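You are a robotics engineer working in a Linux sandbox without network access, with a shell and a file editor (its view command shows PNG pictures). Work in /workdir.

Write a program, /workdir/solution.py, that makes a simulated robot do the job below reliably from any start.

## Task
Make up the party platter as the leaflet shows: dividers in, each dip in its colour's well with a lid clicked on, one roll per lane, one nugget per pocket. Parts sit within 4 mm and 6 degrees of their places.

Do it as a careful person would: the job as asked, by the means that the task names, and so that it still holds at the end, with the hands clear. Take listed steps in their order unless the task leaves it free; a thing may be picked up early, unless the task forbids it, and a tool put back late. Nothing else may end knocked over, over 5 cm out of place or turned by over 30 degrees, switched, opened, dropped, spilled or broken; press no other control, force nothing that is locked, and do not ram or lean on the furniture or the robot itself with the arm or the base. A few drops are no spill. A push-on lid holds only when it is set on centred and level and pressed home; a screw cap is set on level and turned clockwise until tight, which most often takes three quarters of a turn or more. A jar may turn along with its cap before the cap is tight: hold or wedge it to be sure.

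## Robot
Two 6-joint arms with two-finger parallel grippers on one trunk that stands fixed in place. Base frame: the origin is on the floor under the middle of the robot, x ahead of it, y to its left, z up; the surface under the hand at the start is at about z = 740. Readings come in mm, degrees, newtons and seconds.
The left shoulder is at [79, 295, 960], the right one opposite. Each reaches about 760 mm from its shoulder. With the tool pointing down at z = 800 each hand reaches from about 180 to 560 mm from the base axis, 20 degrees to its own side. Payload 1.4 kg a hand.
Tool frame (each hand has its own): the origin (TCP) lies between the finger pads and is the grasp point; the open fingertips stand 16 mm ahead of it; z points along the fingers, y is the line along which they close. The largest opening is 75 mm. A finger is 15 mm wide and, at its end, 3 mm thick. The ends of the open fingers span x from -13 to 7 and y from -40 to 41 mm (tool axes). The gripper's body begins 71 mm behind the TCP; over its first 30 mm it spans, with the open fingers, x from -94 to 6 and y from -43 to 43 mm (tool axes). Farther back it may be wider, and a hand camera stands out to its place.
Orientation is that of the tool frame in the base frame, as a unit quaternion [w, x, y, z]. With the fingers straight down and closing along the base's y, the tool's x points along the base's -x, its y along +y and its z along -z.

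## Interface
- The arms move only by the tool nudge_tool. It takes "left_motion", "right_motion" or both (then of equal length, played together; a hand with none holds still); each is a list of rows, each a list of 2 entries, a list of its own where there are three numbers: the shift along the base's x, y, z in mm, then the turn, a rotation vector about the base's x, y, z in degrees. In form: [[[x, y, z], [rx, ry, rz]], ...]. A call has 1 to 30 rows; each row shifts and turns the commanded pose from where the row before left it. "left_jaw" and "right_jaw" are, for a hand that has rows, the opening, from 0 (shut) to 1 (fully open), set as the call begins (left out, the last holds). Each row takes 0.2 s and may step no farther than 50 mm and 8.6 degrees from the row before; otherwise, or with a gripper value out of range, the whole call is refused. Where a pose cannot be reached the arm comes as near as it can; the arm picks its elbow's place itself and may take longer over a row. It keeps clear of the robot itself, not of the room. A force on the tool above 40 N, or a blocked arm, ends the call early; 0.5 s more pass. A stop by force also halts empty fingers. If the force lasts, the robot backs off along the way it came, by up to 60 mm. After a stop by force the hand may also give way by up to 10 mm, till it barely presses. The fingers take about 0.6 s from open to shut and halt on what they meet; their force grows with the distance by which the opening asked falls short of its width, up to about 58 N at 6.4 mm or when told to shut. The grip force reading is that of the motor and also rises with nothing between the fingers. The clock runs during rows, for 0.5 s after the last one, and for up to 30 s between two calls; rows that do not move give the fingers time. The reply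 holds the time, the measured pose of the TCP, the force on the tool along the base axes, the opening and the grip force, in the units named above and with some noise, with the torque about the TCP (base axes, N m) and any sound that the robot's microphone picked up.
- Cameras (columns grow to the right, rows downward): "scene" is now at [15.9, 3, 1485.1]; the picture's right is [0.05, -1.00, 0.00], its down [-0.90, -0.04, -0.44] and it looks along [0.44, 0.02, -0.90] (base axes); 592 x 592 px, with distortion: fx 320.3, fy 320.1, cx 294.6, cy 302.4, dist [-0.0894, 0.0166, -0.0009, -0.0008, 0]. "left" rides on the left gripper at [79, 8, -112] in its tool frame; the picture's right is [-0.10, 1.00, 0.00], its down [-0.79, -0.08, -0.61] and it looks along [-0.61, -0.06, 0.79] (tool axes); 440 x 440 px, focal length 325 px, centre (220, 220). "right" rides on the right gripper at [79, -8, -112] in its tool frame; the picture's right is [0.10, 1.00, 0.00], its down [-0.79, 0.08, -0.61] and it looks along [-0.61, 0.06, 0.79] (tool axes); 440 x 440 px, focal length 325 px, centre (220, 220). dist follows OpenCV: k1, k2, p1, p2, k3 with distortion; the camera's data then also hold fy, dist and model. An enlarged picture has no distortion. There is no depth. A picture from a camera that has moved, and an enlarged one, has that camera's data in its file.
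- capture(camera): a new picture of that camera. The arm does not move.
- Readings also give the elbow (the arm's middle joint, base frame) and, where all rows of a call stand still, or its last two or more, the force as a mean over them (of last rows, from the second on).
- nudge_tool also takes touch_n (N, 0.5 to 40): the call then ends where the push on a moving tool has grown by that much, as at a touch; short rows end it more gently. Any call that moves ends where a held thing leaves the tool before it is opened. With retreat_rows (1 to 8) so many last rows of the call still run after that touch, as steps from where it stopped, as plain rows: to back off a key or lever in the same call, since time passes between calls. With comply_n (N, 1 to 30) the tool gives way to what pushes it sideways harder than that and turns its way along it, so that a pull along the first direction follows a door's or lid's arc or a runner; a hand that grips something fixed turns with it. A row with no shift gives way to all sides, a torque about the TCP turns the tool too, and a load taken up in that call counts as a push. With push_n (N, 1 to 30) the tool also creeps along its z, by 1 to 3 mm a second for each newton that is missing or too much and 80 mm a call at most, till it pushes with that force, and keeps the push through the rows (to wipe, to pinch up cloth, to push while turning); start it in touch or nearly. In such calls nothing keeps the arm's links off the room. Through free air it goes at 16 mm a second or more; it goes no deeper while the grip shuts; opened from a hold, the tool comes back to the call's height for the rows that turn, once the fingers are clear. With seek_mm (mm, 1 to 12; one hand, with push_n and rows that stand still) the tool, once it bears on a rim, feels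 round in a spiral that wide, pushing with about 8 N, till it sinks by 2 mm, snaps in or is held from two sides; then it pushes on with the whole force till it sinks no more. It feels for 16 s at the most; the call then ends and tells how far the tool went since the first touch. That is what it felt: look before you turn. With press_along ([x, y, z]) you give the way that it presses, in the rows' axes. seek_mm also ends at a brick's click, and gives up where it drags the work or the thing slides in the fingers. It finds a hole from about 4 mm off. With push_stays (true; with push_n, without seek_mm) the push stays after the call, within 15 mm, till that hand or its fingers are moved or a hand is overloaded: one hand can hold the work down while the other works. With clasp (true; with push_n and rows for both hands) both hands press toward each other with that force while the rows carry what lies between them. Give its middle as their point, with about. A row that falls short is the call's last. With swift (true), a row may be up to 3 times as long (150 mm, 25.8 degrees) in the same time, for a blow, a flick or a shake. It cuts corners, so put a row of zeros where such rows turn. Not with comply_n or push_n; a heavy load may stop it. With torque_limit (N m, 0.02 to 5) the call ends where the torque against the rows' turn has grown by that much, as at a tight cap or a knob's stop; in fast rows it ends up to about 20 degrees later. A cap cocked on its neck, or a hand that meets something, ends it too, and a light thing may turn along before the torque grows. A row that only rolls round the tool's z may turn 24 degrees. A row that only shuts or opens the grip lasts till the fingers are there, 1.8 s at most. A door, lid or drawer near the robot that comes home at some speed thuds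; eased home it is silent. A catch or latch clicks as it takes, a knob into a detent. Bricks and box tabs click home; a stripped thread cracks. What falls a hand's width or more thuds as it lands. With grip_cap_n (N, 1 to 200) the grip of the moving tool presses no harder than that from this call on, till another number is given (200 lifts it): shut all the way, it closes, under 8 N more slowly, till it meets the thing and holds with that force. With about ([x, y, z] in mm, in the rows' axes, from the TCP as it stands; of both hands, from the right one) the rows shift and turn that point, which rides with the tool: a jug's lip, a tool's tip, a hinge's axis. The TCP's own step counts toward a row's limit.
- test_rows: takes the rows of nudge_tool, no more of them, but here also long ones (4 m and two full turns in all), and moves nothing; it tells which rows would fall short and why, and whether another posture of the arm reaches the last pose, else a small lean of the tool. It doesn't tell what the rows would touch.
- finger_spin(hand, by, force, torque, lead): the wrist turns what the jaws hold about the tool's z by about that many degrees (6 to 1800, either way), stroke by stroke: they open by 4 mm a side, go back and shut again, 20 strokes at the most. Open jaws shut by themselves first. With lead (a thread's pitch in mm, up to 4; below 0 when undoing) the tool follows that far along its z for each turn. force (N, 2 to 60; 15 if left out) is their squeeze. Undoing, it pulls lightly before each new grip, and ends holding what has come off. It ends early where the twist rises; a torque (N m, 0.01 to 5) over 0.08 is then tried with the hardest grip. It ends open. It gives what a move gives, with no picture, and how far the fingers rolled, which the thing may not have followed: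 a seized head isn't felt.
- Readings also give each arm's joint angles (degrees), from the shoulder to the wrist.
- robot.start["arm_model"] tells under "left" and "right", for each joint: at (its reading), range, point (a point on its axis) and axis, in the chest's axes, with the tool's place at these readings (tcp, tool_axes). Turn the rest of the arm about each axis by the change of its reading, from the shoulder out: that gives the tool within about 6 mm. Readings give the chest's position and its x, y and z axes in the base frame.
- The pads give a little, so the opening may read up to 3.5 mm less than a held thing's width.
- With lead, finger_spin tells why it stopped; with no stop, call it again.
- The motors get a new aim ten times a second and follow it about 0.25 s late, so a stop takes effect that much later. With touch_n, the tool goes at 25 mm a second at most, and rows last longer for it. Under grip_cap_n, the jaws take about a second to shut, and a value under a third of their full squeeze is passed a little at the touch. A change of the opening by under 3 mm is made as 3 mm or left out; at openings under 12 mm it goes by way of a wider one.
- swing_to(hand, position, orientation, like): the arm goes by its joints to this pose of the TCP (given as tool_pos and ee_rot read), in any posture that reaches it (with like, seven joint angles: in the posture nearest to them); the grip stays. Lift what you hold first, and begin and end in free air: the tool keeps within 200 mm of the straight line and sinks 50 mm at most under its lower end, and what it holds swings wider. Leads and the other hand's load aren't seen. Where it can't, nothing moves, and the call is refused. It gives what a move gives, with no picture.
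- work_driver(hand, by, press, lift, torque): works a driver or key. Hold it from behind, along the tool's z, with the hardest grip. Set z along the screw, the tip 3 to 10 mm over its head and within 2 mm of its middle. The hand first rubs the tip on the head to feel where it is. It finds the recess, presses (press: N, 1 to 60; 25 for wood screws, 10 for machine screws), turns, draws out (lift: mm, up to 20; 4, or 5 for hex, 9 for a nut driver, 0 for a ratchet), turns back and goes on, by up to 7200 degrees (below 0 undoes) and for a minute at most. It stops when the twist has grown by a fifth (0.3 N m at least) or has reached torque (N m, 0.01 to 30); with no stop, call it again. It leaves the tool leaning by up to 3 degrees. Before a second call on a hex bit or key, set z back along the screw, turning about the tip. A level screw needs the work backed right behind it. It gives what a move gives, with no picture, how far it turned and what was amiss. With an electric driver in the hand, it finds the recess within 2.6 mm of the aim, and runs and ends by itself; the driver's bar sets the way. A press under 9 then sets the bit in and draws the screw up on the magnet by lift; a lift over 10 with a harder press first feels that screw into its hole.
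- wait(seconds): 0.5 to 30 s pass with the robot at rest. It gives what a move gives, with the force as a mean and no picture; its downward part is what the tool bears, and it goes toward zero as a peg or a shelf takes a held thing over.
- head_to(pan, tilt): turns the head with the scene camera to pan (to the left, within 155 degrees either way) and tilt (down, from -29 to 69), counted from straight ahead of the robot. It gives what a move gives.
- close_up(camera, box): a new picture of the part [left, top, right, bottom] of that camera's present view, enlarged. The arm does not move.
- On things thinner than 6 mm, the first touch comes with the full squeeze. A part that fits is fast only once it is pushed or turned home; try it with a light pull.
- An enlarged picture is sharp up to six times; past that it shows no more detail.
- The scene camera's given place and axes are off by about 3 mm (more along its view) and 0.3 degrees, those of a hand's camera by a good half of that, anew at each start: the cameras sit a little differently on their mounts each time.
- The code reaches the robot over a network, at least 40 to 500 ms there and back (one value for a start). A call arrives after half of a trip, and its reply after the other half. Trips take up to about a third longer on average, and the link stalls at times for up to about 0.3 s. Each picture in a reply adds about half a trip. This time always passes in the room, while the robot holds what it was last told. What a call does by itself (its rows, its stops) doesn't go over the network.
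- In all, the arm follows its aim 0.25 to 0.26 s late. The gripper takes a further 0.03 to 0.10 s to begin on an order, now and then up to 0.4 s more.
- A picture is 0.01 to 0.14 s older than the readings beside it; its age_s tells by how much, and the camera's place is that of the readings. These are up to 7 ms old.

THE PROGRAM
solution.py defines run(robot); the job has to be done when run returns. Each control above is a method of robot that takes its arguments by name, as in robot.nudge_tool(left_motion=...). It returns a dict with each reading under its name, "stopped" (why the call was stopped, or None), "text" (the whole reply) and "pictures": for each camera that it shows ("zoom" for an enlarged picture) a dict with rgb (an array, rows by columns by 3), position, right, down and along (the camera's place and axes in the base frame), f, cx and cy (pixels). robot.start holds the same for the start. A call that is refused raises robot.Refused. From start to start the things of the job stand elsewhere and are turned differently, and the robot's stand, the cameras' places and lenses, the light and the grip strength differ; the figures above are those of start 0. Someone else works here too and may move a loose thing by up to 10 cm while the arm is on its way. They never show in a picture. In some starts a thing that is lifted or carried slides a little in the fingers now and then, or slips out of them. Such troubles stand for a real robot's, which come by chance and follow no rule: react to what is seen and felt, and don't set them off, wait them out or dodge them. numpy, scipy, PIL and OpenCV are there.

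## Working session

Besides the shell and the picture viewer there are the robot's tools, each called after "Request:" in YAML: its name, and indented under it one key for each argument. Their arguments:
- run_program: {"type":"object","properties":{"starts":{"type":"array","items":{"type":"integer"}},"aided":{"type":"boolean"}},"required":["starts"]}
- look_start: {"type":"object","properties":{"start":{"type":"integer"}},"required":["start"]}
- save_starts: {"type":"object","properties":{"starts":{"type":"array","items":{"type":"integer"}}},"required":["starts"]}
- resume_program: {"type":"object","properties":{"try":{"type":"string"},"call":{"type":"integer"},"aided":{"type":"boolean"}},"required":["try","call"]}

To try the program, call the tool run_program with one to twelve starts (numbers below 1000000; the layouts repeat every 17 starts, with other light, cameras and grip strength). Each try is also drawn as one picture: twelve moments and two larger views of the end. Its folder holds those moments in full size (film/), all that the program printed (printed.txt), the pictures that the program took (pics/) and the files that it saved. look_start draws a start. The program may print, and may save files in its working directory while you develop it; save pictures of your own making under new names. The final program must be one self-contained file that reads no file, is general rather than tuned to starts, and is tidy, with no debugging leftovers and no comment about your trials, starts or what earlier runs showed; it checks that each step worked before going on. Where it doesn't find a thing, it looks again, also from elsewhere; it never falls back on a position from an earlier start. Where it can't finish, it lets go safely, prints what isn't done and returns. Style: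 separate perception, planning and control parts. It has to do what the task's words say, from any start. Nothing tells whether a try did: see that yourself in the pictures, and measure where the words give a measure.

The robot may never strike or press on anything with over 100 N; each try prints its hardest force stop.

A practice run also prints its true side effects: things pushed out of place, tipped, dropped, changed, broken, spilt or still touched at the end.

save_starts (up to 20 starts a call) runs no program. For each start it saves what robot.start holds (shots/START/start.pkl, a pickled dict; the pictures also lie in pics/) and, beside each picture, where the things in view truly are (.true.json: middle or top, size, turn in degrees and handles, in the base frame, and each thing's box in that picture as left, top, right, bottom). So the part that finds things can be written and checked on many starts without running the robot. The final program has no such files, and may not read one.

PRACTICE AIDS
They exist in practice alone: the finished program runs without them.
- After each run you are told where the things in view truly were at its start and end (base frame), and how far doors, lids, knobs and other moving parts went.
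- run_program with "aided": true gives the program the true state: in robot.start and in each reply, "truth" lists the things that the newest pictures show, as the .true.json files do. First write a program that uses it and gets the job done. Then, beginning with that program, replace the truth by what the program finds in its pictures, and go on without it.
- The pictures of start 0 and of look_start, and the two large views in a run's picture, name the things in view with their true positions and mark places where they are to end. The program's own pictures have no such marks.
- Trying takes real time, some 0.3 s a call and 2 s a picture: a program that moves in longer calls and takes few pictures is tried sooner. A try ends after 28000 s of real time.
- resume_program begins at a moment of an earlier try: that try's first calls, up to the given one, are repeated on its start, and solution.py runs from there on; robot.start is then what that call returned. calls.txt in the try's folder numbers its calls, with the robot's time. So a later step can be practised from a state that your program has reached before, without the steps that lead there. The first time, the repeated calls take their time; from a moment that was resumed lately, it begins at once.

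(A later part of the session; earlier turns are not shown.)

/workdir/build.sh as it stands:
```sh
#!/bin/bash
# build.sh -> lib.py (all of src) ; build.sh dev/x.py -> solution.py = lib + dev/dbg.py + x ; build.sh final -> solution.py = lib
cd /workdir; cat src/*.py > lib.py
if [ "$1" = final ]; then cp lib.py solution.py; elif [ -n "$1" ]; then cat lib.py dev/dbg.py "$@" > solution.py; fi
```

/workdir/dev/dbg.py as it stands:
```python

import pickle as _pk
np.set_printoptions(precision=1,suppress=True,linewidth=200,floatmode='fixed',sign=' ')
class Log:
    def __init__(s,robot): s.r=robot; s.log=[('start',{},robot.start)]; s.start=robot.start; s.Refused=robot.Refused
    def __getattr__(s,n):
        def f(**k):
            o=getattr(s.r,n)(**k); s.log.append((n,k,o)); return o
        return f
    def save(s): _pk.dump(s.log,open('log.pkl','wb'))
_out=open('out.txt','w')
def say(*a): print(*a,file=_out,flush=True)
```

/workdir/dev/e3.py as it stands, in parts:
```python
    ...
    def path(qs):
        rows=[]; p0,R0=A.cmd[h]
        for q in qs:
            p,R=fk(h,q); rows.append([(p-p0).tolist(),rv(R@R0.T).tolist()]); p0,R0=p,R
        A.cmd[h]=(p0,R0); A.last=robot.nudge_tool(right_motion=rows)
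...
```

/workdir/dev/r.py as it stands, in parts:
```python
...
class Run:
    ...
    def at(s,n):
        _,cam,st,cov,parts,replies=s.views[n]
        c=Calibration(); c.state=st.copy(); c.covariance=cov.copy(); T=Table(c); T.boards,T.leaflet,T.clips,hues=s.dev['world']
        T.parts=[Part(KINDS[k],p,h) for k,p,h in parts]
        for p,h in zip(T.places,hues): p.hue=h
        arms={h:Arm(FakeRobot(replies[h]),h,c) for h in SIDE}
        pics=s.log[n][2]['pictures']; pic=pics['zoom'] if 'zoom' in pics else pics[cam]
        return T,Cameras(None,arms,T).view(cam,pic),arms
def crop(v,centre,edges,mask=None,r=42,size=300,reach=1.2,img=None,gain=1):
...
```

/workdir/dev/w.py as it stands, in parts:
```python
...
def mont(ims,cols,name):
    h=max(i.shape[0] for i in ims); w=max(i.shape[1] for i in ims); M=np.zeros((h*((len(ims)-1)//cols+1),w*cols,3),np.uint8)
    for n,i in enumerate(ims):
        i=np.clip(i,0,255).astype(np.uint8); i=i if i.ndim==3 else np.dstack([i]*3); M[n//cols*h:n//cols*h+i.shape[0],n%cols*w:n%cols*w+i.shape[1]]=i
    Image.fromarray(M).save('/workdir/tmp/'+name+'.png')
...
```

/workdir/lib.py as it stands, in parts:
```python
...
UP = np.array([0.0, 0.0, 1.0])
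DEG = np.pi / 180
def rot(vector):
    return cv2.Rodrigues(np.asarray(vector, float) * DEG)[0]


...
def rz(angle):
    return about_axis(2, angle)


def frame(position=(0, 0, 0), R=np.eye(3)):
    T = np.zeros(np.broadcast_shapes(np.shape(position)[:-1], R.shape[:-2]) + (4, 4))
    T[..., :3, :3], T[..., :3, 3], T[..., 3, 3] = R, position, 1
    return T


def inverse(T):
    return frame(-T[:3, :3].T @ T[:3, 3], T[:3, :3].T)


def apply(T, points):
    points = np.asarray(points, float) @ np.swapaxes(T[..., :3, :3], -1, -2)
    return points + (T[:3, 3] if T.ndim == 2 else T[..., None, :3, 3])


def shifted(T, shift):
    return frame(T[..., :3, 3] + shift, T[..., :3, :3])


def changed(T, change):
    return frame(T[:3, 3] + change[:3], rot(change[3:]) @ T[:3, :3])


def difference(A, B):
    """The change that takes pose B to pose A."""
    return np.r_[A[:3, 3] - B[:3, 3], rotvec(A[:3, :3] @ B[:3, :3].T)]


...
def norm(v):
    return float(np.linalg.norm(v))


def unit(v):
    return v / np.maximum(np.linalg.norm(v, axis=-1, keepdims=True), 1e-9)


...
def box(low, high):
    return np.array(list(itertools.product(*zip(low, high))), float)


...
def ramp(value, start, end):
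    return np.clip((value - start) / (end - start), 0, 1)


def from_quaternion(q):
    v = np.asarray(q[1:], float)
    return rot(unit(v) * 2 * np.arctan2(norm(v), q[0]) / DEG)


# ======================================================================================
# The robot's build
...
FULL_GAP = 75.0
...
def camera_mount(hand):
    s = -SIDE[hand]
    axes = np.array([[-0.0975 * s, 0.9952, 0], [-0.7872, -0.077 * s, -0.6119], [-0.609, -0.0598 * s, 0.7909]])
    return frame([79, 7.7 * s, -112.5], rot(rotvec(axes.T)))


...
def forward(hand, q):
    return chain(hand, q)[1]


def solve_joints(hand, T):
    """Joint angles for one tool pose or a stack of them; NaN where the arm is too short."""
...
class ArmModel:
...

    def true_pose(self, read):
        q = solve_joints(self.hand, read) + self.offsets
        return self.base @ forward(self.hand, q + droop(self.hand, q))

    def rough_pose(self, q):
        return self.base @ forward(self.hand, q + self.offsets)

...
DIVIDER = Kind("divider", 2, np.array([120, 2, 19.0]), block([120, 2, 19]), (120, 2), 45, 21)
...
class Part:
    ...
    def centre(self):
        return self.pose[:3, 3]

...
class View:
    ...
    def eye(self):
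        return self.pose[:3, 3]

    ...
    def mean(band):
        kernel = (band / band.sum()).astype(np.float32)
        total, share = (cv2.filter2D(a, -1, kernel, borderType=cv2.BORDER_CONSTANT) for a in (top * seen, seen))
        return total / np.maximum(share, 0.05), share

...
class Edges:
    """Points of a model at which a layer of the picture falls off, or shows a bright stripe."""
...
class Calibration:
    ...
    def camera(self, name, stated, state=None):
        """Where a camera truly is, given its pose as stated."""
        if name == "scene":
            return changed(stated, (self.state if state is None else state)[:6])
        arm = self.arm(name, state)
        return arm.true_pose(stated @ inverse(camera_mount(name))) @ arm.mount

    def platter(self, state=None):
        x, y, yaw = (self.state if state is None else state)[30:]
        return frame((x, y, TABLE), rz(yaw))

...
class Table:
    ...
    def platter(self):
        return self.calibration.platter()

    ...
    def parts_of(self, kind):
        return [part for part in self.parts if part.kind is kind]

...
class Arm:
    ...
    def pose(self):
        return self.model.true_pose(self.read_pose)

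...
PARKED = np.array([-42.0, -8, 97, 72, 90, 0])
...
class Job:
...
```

View /workdir/tmp/a.png

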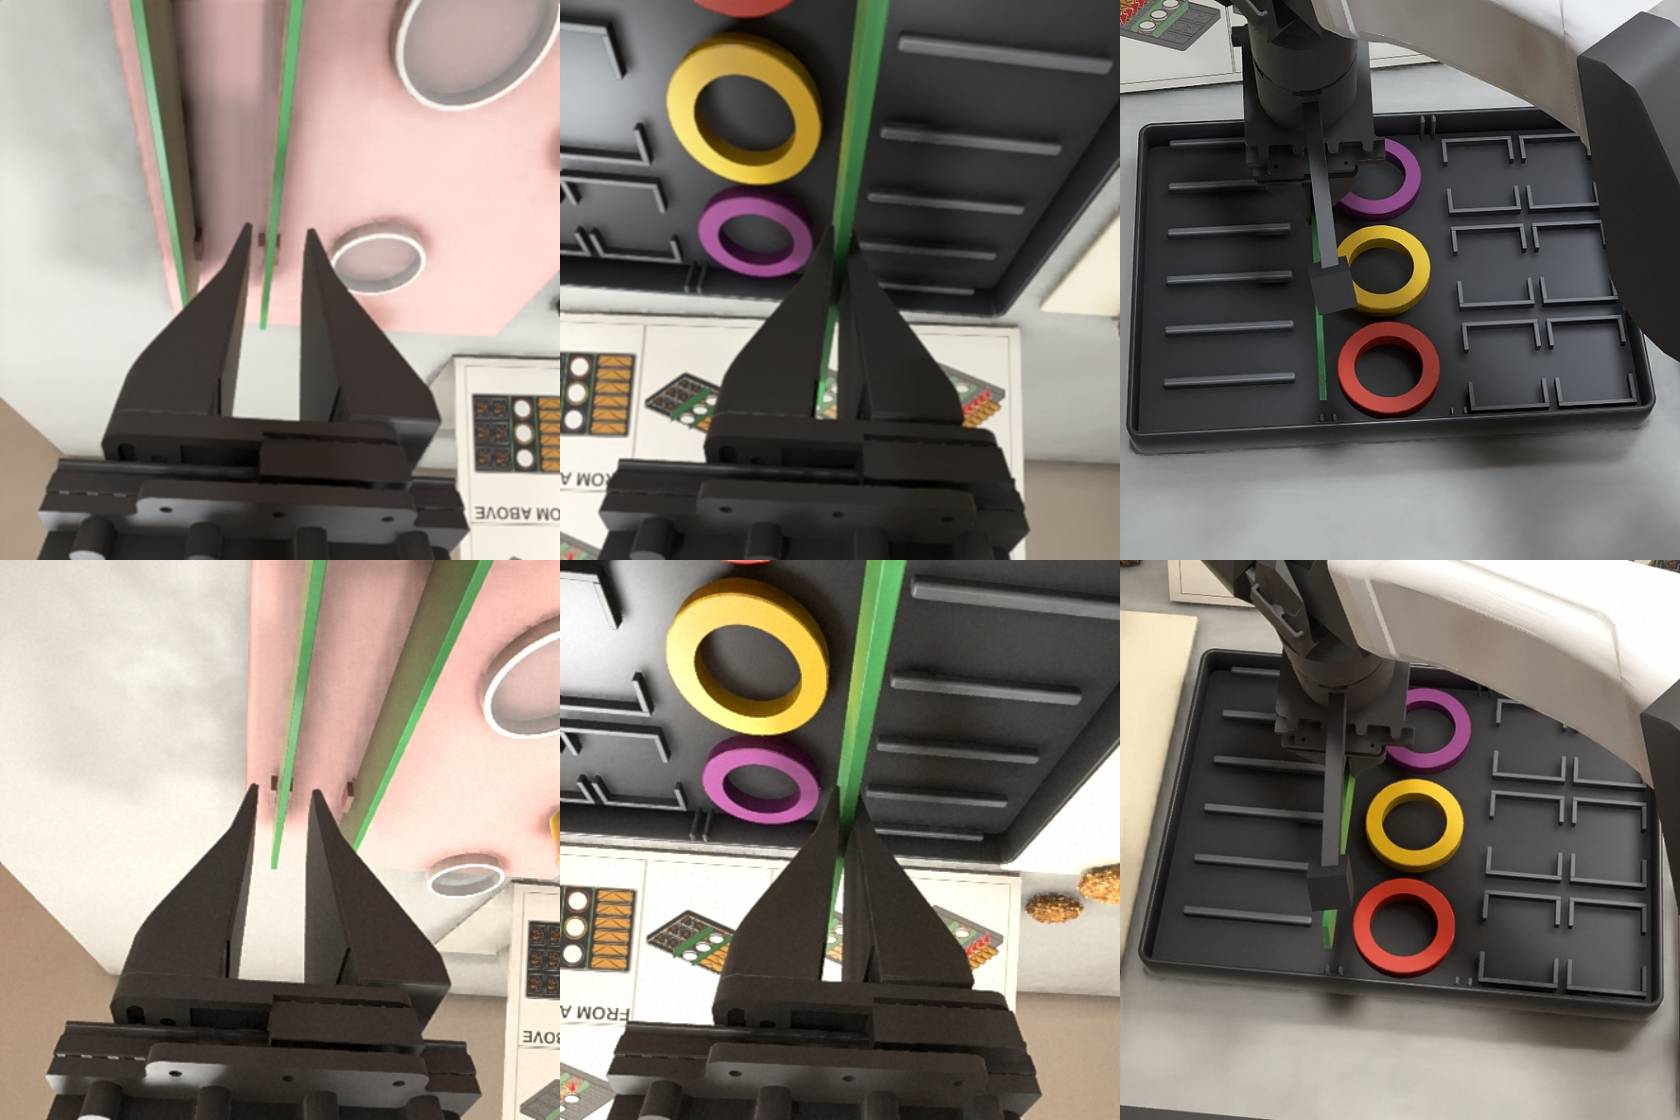

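```bash
cd /workdir/dev; cat > d2.py <<'EOF'
from r import *
def truth_div(R,n,near):
    c=[t for m in (n,n-1,n-2) for t in R.log[m][2].get('truth',[]) if 'divider' in t['name']]
    t=min(c,key=lambda t:norm(np.array(t['centre'])-near)); return frame(t['centre'],rz(t['yaw']+90)),t
ims=[]
for name,ns in (('017_start7',(46,56,69,86,99)),('017_start8',(46,55,89,105,135))):
    R=Run(name)
    for n in ns:
        T,v,arms=R.at(n); p=min(T.parts_of(DIVIDER),key=lambda p:norm(p.centre-T.platter[:3,3])-p.centre[2]*9+ (0 if n<70 or (name[-1]=='8' and n<90) else p.centre[1]*3))
        P=p.pose@frame(R=rz(0 if p.pose[0,0]>0 else 180))
        for x in (-120,120):
            c=apply(P,[x,0,0]); e=Edges(apply(P,box((x,-2,-19),(x,2,19))),np.tile([1.,0,0],(8,1)),greenness,99)
            img=v.rgb*(1-.4*v.covered[...,None]); ims.append(crop(v,c,[e],None,24,320,img=img,gain=1.3))
mont(ims[0:10:2]+ims[1:10:2]+ims[10::2]+ims[11::2],5,'a')
EOF
python3 d2.py
```

```text
(no output)
```

View /workdir/tmp/a.png

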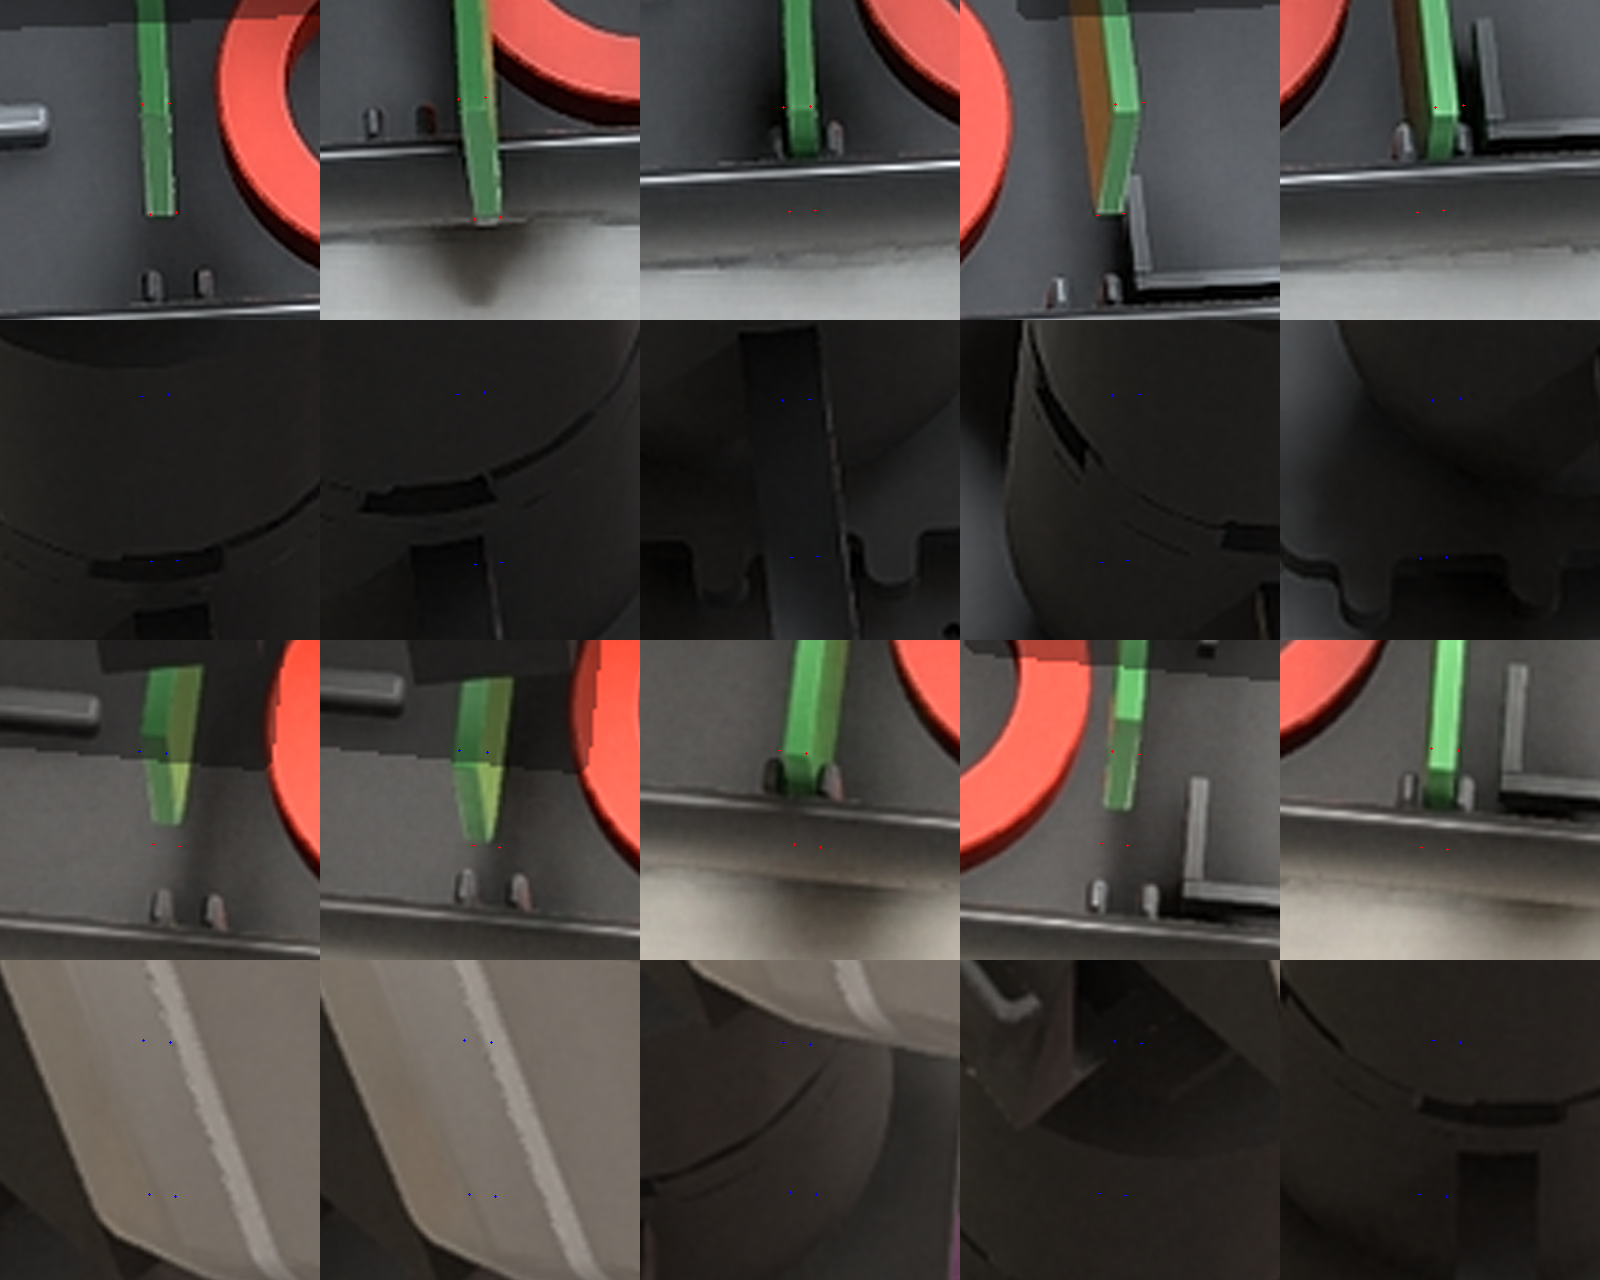

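```bash
cd /workdir && cat > src/80_arm.py <<'EOF'
# ======================================================================================
# Control: one arm
# ======================================================================================

class Setback(Exception):
    """A step did not go as planned; the job looks again and tries anew."""


class Arm:
    """Moves one arm to true poses, making up for its errors and for the friction in its joints."""
    STILL = [[0.0, 0.0, 0.0], [0.0, 0.0, 0.0]]
    FRICTION = np.array([0.1, 0.3, 0.1, 0.14, 0.15, 0.14])     # how far a joint's aim leads it while it turns
    CHANCE = np.array([0.3, 0.2, 0.55, 0.55, 0.3, 0.3])        # the share of a joint's miss that will not recur
    JAMMED = 4.0

    def __init__(self, robot, hand, calibration):
        self.robot, self.hand, self.calibration = robot, hand, calibration
        self.reply, self.lead, self.heard = robot.start, np.zeros(6), ""

    @property
    def model(self):
        return self.calibration.arm(self.hand)

    @property
    def joints(self):
        """The joints' readings, refined by that of the tool's position, which is finer."""
        q = np.delete(self.reply[self.hand + "_joint angles"], 2)
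        tool, *nudged = forward(self.hand, q + np.vstack([np.zeros(6), np.eye(6) / 10]))[:, :3, 3]
        J = (nudged - tool).T * 10
        return q + J.T @ np.linalg.solve(J @ J.T + 2 * np.eye(3), self.reply[self.hand + "_tool_pos"] - tool)

    @property
    def pose(self):
        return self.model.true_pose(self.joints)

    @property
    def gap(self):
        return float(self.reply[self.hand + "_finger_gap"])

    def call(self, rows, **options):
        try:
            self.reply = self.robot.nudge_tool(**{self.hand + "_motion": rows}, **options)
        except self.robot.Refused as refusal:
            raise Setback(f"a move of the {self.hand} arm was refused: {refusal}") from refusal
        self.heard += str(self.reply.get("heard") or "")

    def send(self, rows, gap=None, **options):
        if gap is not None:
            options[self.hand + "_jaw"] = float(np.clip(gap / FULL_GAP, 0, 1))
        for first in range(0, len(rows), 30):
            self.call(rows[first:first + 30], **options)
            if self.reply["stopped"] or "out of reach" in self.reply["text"]:
                self.lead = np.zeros(6)
                raise Setback(f"the {self.hand} arm was stopped: {self.reply['stopped'] or 'out of reach'}")

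    def follow(self, path, speed, gap=None, rest=2):
        """Takes the arm through a list of joint angles, at most `speed` mm in a row, and lets it come to rest."""
        if np.isnan(path).any():
            raise Setback(f"the {self.hand} arm does not reach")
        q, lead = self.joints, self.lead
        aims = [q + lead]
        for target in path:
            lead = lead + ramp(abs(target - q), 0.03, 0.15) * (self.FRICTION * np.sign(target - q) - lead)
            aims += [q + lead] * (len(aims) == 1 and len(path) > 1) + [target + lead]
            q = target
        poses = [forward(self.hand, aims[0])]
        for a, b in zip(aims, aims[1:]):
            shift, turn = np.linalg.norm(difference(forward(self.hand, b), poses[-1]).reshape(2, 3), axis=1)
            count = int(max(shift, turn * 3, turn * speed / 7, abs(b - a)[2] * 7) / speed) + 1
            poses += list(forward(self.hand, np.linspace(a, b, count + 1)[1:]))
        rows = [difference(b, a).reshape(2, 3).tolist() for a, b in zip(poses, poses[1:])]
        self.send(rows + [self.STILL] * rest, gap)
        self.lead = lead + self.CHANCE * np.clip(q - self.joints, -1.5, 1.5)

    def line_to(self, goal):
        """The joint angles along a straight line to a pose."""
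        model, here = self.model, self.pose
        way = difference(goal, here)
        count = int(max(norm(way[:3]) / 6, norm(way[3:]) / 2)) + 1
        return np.array([model.joints(changed(here, way * k / count)) for k in range(1, count + 1)])

    def glide(self, goal, speed=7.0, rest=2):
        self.follow(self.line_to(goal), speed, rest=rest)

    def above(self, goal, way=UP):
        return float((self.pose - goal)[:3, 3] @ way)

    def back_off(self, goal, rest=2):
        """Rises to a pose, even if the command has sunk far beyond what the tool was pressing on."""
        for _ in range(5):
            self.glide(goal, rest=rest)
            if self.above(goal) > -8:
                break

    def come_down(self, goal, way, entry, points, tolerance):
        """Comes down on a pose in stages, each of which makes up for the miss of the one before.

        It passes the height `entry` only once some points of the tool are in line within a tolerance,
        and it stops where the tool is held up. Tells whether it got there.
        """
        for height in (15, 9, 5.5, 3.5, 3, 2.5, 2.5, 2.5, 2.5):
            self.glide(shifted(goal, way * (entry + height)), 7 if height > 10 else 3)
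            off = np.cross(apply(self.pose, points) - apply(goal, points), way)
            if height < 4 and np.linalg.norm(off, axis=1).max() < tolerance:
                break
        for height in np.linspace(entry, 0, int(entry / 7) + 3)[1:]:
            for _ in range(2):
                self.glide(shifted(goal, way * height), 3)
                if self.above(goal, way) < height + (self.JAMMED if height else 1.5):
                    break
            if self.above(goal, way) > height + self.JAMMED:
                return False
        return True

    def set_gap(self, gap, force=200):
        self.send([self.STILL] * (6 if gap < self.gap else 3), gap, grip_cap_n=force)

    def push_down(self, force, **options):
        self.call([self.STILL] * 10, push_n=force, press_along=[0, 0, -1], **options)
        self.lead = np.zeros(6)

    def feel_in(self):
        """Feels round for the opening on whose rim the load stands."""
        self.push_down(9, seek_mm=3.5)


EOF
python3 - <<'EOF'
import sys; sys.path[:0]=['dev']; from ed import *
sub('20','''    def true_pose(self, read):
        q = solve_joints(self.hand, read) + self.offsets
''','''    def true_pose(self, read):
        q = read + self.offsets
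''')
sub('50','return arm.true_pose(stated @ inverse(camera_mount(name))) @ arm.mount','return arm.true_pose(solve_joints(name, stated @ inverse(camera_mount(name)))) @ arm.mount')
sub('10','''

def from_quaternion(q):
    v = np.asarray(q[1:], float)
    return rot(unit(v) * 2 * np.arctan2(norm(v), q[0]) / DEG)
''','')
EOF
cat >> dev/w.py <<'EOF'
def from_quaternion(q):
    v = np.asarray(q[1:], float)
    return rot(unit(v) * 2 * np.arctan2(norm(v), q[0]) / DEG)
EOF
cat > dev/e23.py <<'EOF'

def run(robot):
    np.set_printoptions(precision=1)
    robot=Log(robot); job=Job(robot)
    for a in job.arms.values(): a.follow(np.linspace(a.joints, PARKED, 12)[1:], 35, FULL_GAP)
    F0=Arm.FRICTION.copy(); C0=Arm.CHANCE.copy()
    sets={'new':(F0,C0),'full':(F0,C0*0),'nolead':(F0*0,C0*0+.3),'slow':(F0,np.array([.5,.45,.7,.7,.5,.5]))}
    Q=[[15.8,60.6,53,55,70.5,108.3],[-28.8,24.1,119.3,43.2,69.2,60.1],[30,50,75,45,90,30],[40,35,100,45,90,-50]]
    res={k:[] for k in sets}
    arm=job.arms['left']
    for rep in range(3):
      for name,(Arm.FRICTION,Arm.CHANCE) in sets.items():
        for q in Q:
            P=arm.model.rough_pose(np.array(q)); P[2,3]=815; P[:2,3]+=np.random.uniform(-5,5,2)
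            arm.follow(np.linspace(arm.joints,arm.model.joints(shifted(P,UP*45)),8)[1:],35,40,4)
            n=len(robot.log); ok=arm.come_down(P,UP,9,[[0,0,16]],1.2); m=difference(shifted(arm.pose,arm.pose[:3,2]*16),shifted(P,P[:3,2]*16))
            res[name].append([np.hypot(*m[:2]),m[2],len(robot.log)-n,not ok]); say(name,int(arm.joints[2]),m,len(robot.log)-n,'' if ok else 'JAM')
            arm.glide(shifted(P,UP*45),12,0)
    np.set_printoptions(precision=2)
    for k,r in res.items(): r=np.array(r); say('SUM',k,np.sqrt((r[:,:2]**2).mean(0)),abs(r[:,:2]).max(0),r[:,1:].mean(0))
    robot.save()
EOF
./build.sh dev/e23.py
```

```text
(no output)
```

Request:
run_program:
  starts: [7]

```text
start 7: the program ran to its end; ended at 1038 s after 466 calls; force stops 0; side effects: none; picture: runs/021_start7/film.png
truly, at the start (base frame, mm): party platter middle [463.0, -53.0, 755.0], turned -91.0 degrees; platter divider middle [445.0, -443.0, 767.0], turned -90.0 degrees; platter divider middle [445.0, -489.0, 767.0], turned -90.0 degrees; golden spring roll middle [293.0, 340.0, 760.0], turned -88.0 degrees; golden spring roll middle [351.0, 346.0, 760.0], turned -93.0 degrees; golden spring roll middle [409.0, 339.0, 760.0], turned -90.0 degrees; golden spring roll middle [467.0, 345.0, 760.0], turned -94.0 degrees; golden spring roll middle [539.0, 376.0, 760.0], turned 96.0 degrees; golden nugget middle [292.0, 209.0, 759.0], turned -86.0 degrees; golden nugget middle [350.0, 217.0, 759.0], turned -97.0 degrees; golden nugget middle [408.0, 208.0, 759.0], turned 91.0 degrees; golden nugget middle [468.0, 201.0, 759.0], turned 89.0 degrees; golden nugget middle [524.0, 207.0, 759.0], turned 85.0 degrees; golden nugget middle [598.0, 230.0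, 759.0], turned 11.0 degrees; chilli dip cup middle [435.0, -289.0, 764.0], turned -90.0 degrees; mustard dip cup middle [613.0, -379.0, 764.0], turned 40.0 degrees
truly, at the end (base frame, mm): party platter middle [463.0, -53.0, 755.0], turned -91.0 degrees; platter divider middle [445.0, -443.0, 767.0], turned -90.0 degrees; platter divider middle [445.0, -489.0, 767.0], turned -90.0 degrees; golden spring roll middle [293.0, 340.0, 760.0], turned -88.0 degrees; golden spring roll middle [351.0, 346.0, 760.0], turned -93.0 degrees; golden spring roll middle [409.0, 339.0, 760.0], turned -90.0 degrees; golden spring roll middle [467.0, 345.0, 760.0], turned -94.0 degrees; golden spring roll middle [539.0, 376.0, 760.0], turned 96.0 degrees; golden nugget middle [292.0, 209.0, 759.0], turned -86.0 degrees; golden nugget middle [350.0, 217.0, 759.0], turned -97.0 degrees; golden nugget middle [408.0, 208.0, 759.0], turned 91.0 degrees; golden nugget middle [468.0, 201.0, 759.0], turned 89.0 degrees; golden nugget middle [524.0, 207.0, 759.0], turned 85.0 degrees; golden nugget middle [598.0, 230.0, 759.0], turned 11.0 degrees; chilli dip cup middle [435.0, -289.0, 764.0], turned -90.0 degrees; mustard dip cup middle [613.0, -379.0, 764.0], turned 40.0 degrees
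```

```bash
cd /workdir; sort -k1,1 -k2,2n runs/021_start7/out.txt | cut -c1-110
```

```text
SUM full [ 1.01  1.19] [ 1.99  2.69] [-0.70  7.67  0.00]
SUM new [ 0.60  0.84] [ 1.01  1.32] [-0.08  7.08  0.00]
SUM nolead [ 0.94  1.32] [ 2.09  2.67] [ 0.06  7.33  0.00]
SUM slow [ 1.14  1.18] [ 1.92  3.19] [-0.52  7.67  0.00]
full 53 [ 1.4  0.5 -0.3 -0.3 -0.2 -0.0] 8 
full 55 [-0.9  0.0 -0.1  0.2  0.2 -0.1] 8 
full 58 [-0.9  0.1 -2.7  0.1  0.2 -0.1] 7 
full 72 [ 0.6 -0.5  1.1  0.1  0.0 -0.2] 7 
full 74 [ 0.4 -0.0 -0.0 -0.1 -0.0 -0.0] 8 
full 75 [ 0.3  0.0 -1.2  0.1 -0.0  0.2] 7 
full 97 [-0.7  1.2 -1.1  0.4  0.4 -0.2] 7 
full 98 [-0.6 -0.2 -0.3  0.1  0.1  0.2] 7 
full 98 [-1.8  0.9 -2.1  0.1  0.2 -0.0] 8 
full 119 [-0.1 -0.5 -0.5 -0.0  0.0 -0.0] 7 
full 119 [-1.0 -0.3 -0.2 -0.0  0.2  0.0] 11 
full 120 [-0.2  0.1 -1.0  0.0  0.1 -0.0] 7 
new 54 [-0.2 -0.7  0.5 -0.3 -0.2  0.0] 7 
new 55 [ 1.0 -0.1  1.2 -0.0 -0.1 -0.0] 7 
new 55 [-0.4 -0.1 -1.2 -0.2  0.0 -0.0] 7 
new 72 [ 0.1  0.0 -1.0 -0.1  0.1 -0.1] 7 
new 73 [ 0.2  0.4 -0.5 -0.1 -0.2  0.0] 7 
new 73 [-0.5  0.1  0.5  0.0  0.0 -0.0] 7 
new 97 [-0.9  0.3 -1.0  0.2  0.2  0.0] 7 
new 98 [-0.1  0.2  0.0 -0.0  0.1 -0.1] 8 
new 99 [-0.2  0.0 -1.0 -0.0  0.1 -0.1] 7 
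new 118 [-0.5 -0.7  0.1 -0.1  0.2  0.0] 7 
new 120 [ 0.2  0.5  0.1  0.1  0.1  0.1] 7 
new 120 [-0.3 -0.3  1.3  0.1 -0.1 -0.1] 7 
nolead 52 [ 2.0 -0.5  2.1 -0.1 -0.4  0.0] 8 
nolead 53 [-1.1  0.3 -2.7  0.1  0.1 -0.3] 7 
nolead 58 [-0.1 -0.3 -2.3  0.1  0.4  0.4] 7 
nolead 73 [ 0.2 -0.1 -0.5 -0.1 -0.0 -0.0] 8 
nolead 73 [ 0.4 -0.3  0.8 -0.0 -0.1 -0.2] 7 
nolead 73 [ 0.7 -0.4  1.4 -0.2 -0.2  0.1] 7 
nolead 97 [-0.1  0.3  0.8  0.1  0.1 -0.1] 7 
nolead 98 [ 0.6  0.2 -0.2 -0.1 -0.1 -0.0] 8 
nolead 99 [ 0.5 -1.0  0.6 -0.1 -0.3  0.2] 7 
nolead 118 [ 1.3  0.2  0.3  0.1 -0.1  0.0] 8 
nolead 120 [ 0.2 -0.4  0.2 -0.0 -0.1  0.1] 7 
nolead 121 [ 0.2 -0.4  0.3  0.0  0.1  0.1] 7 
slow 52 [-0.6  0.3 -1.1  0.1  0.2  0.0] 7 
slow 54 [-1.0 -0.9 -3.2 -0.0  0.2 -0.3] 7 
slow 58 [-1.9  0.3 -0.3  0.0  0.2  0.0] 8 
slow 71 [-0.9  0.4 -0.8  0.1  0.2 -0.0] 7 
slow 72 [ 0.2 -1.2 -1.5 -0.1  0.0  0.2] 7 
slow 74 [ 0.9 -0.7  0.9 -0.0 -0.3  0.1] 10 
slow 99 [ 0.6 -1.3 -0.4  0.1 -0.2 -0.0] 7 
slow 100 [ 0.2 -0.4  0.1 -0.1 -0.1 -0.1] 7 
slow 101 [ 0.1  0.1  1.0 -0.1 -0.1 -0.0] 7 
slow 119 [ 0.2  0.4 -0.5  0.1 -0.1 -0.1] 9 
slow 120 [ 1.0  0.8 -0.4  0.0 -0.1  0.0] 7 
slow 120 [ 1.3  0.0 -0.0 -0.1 -0.2 -0.0] 9 
```

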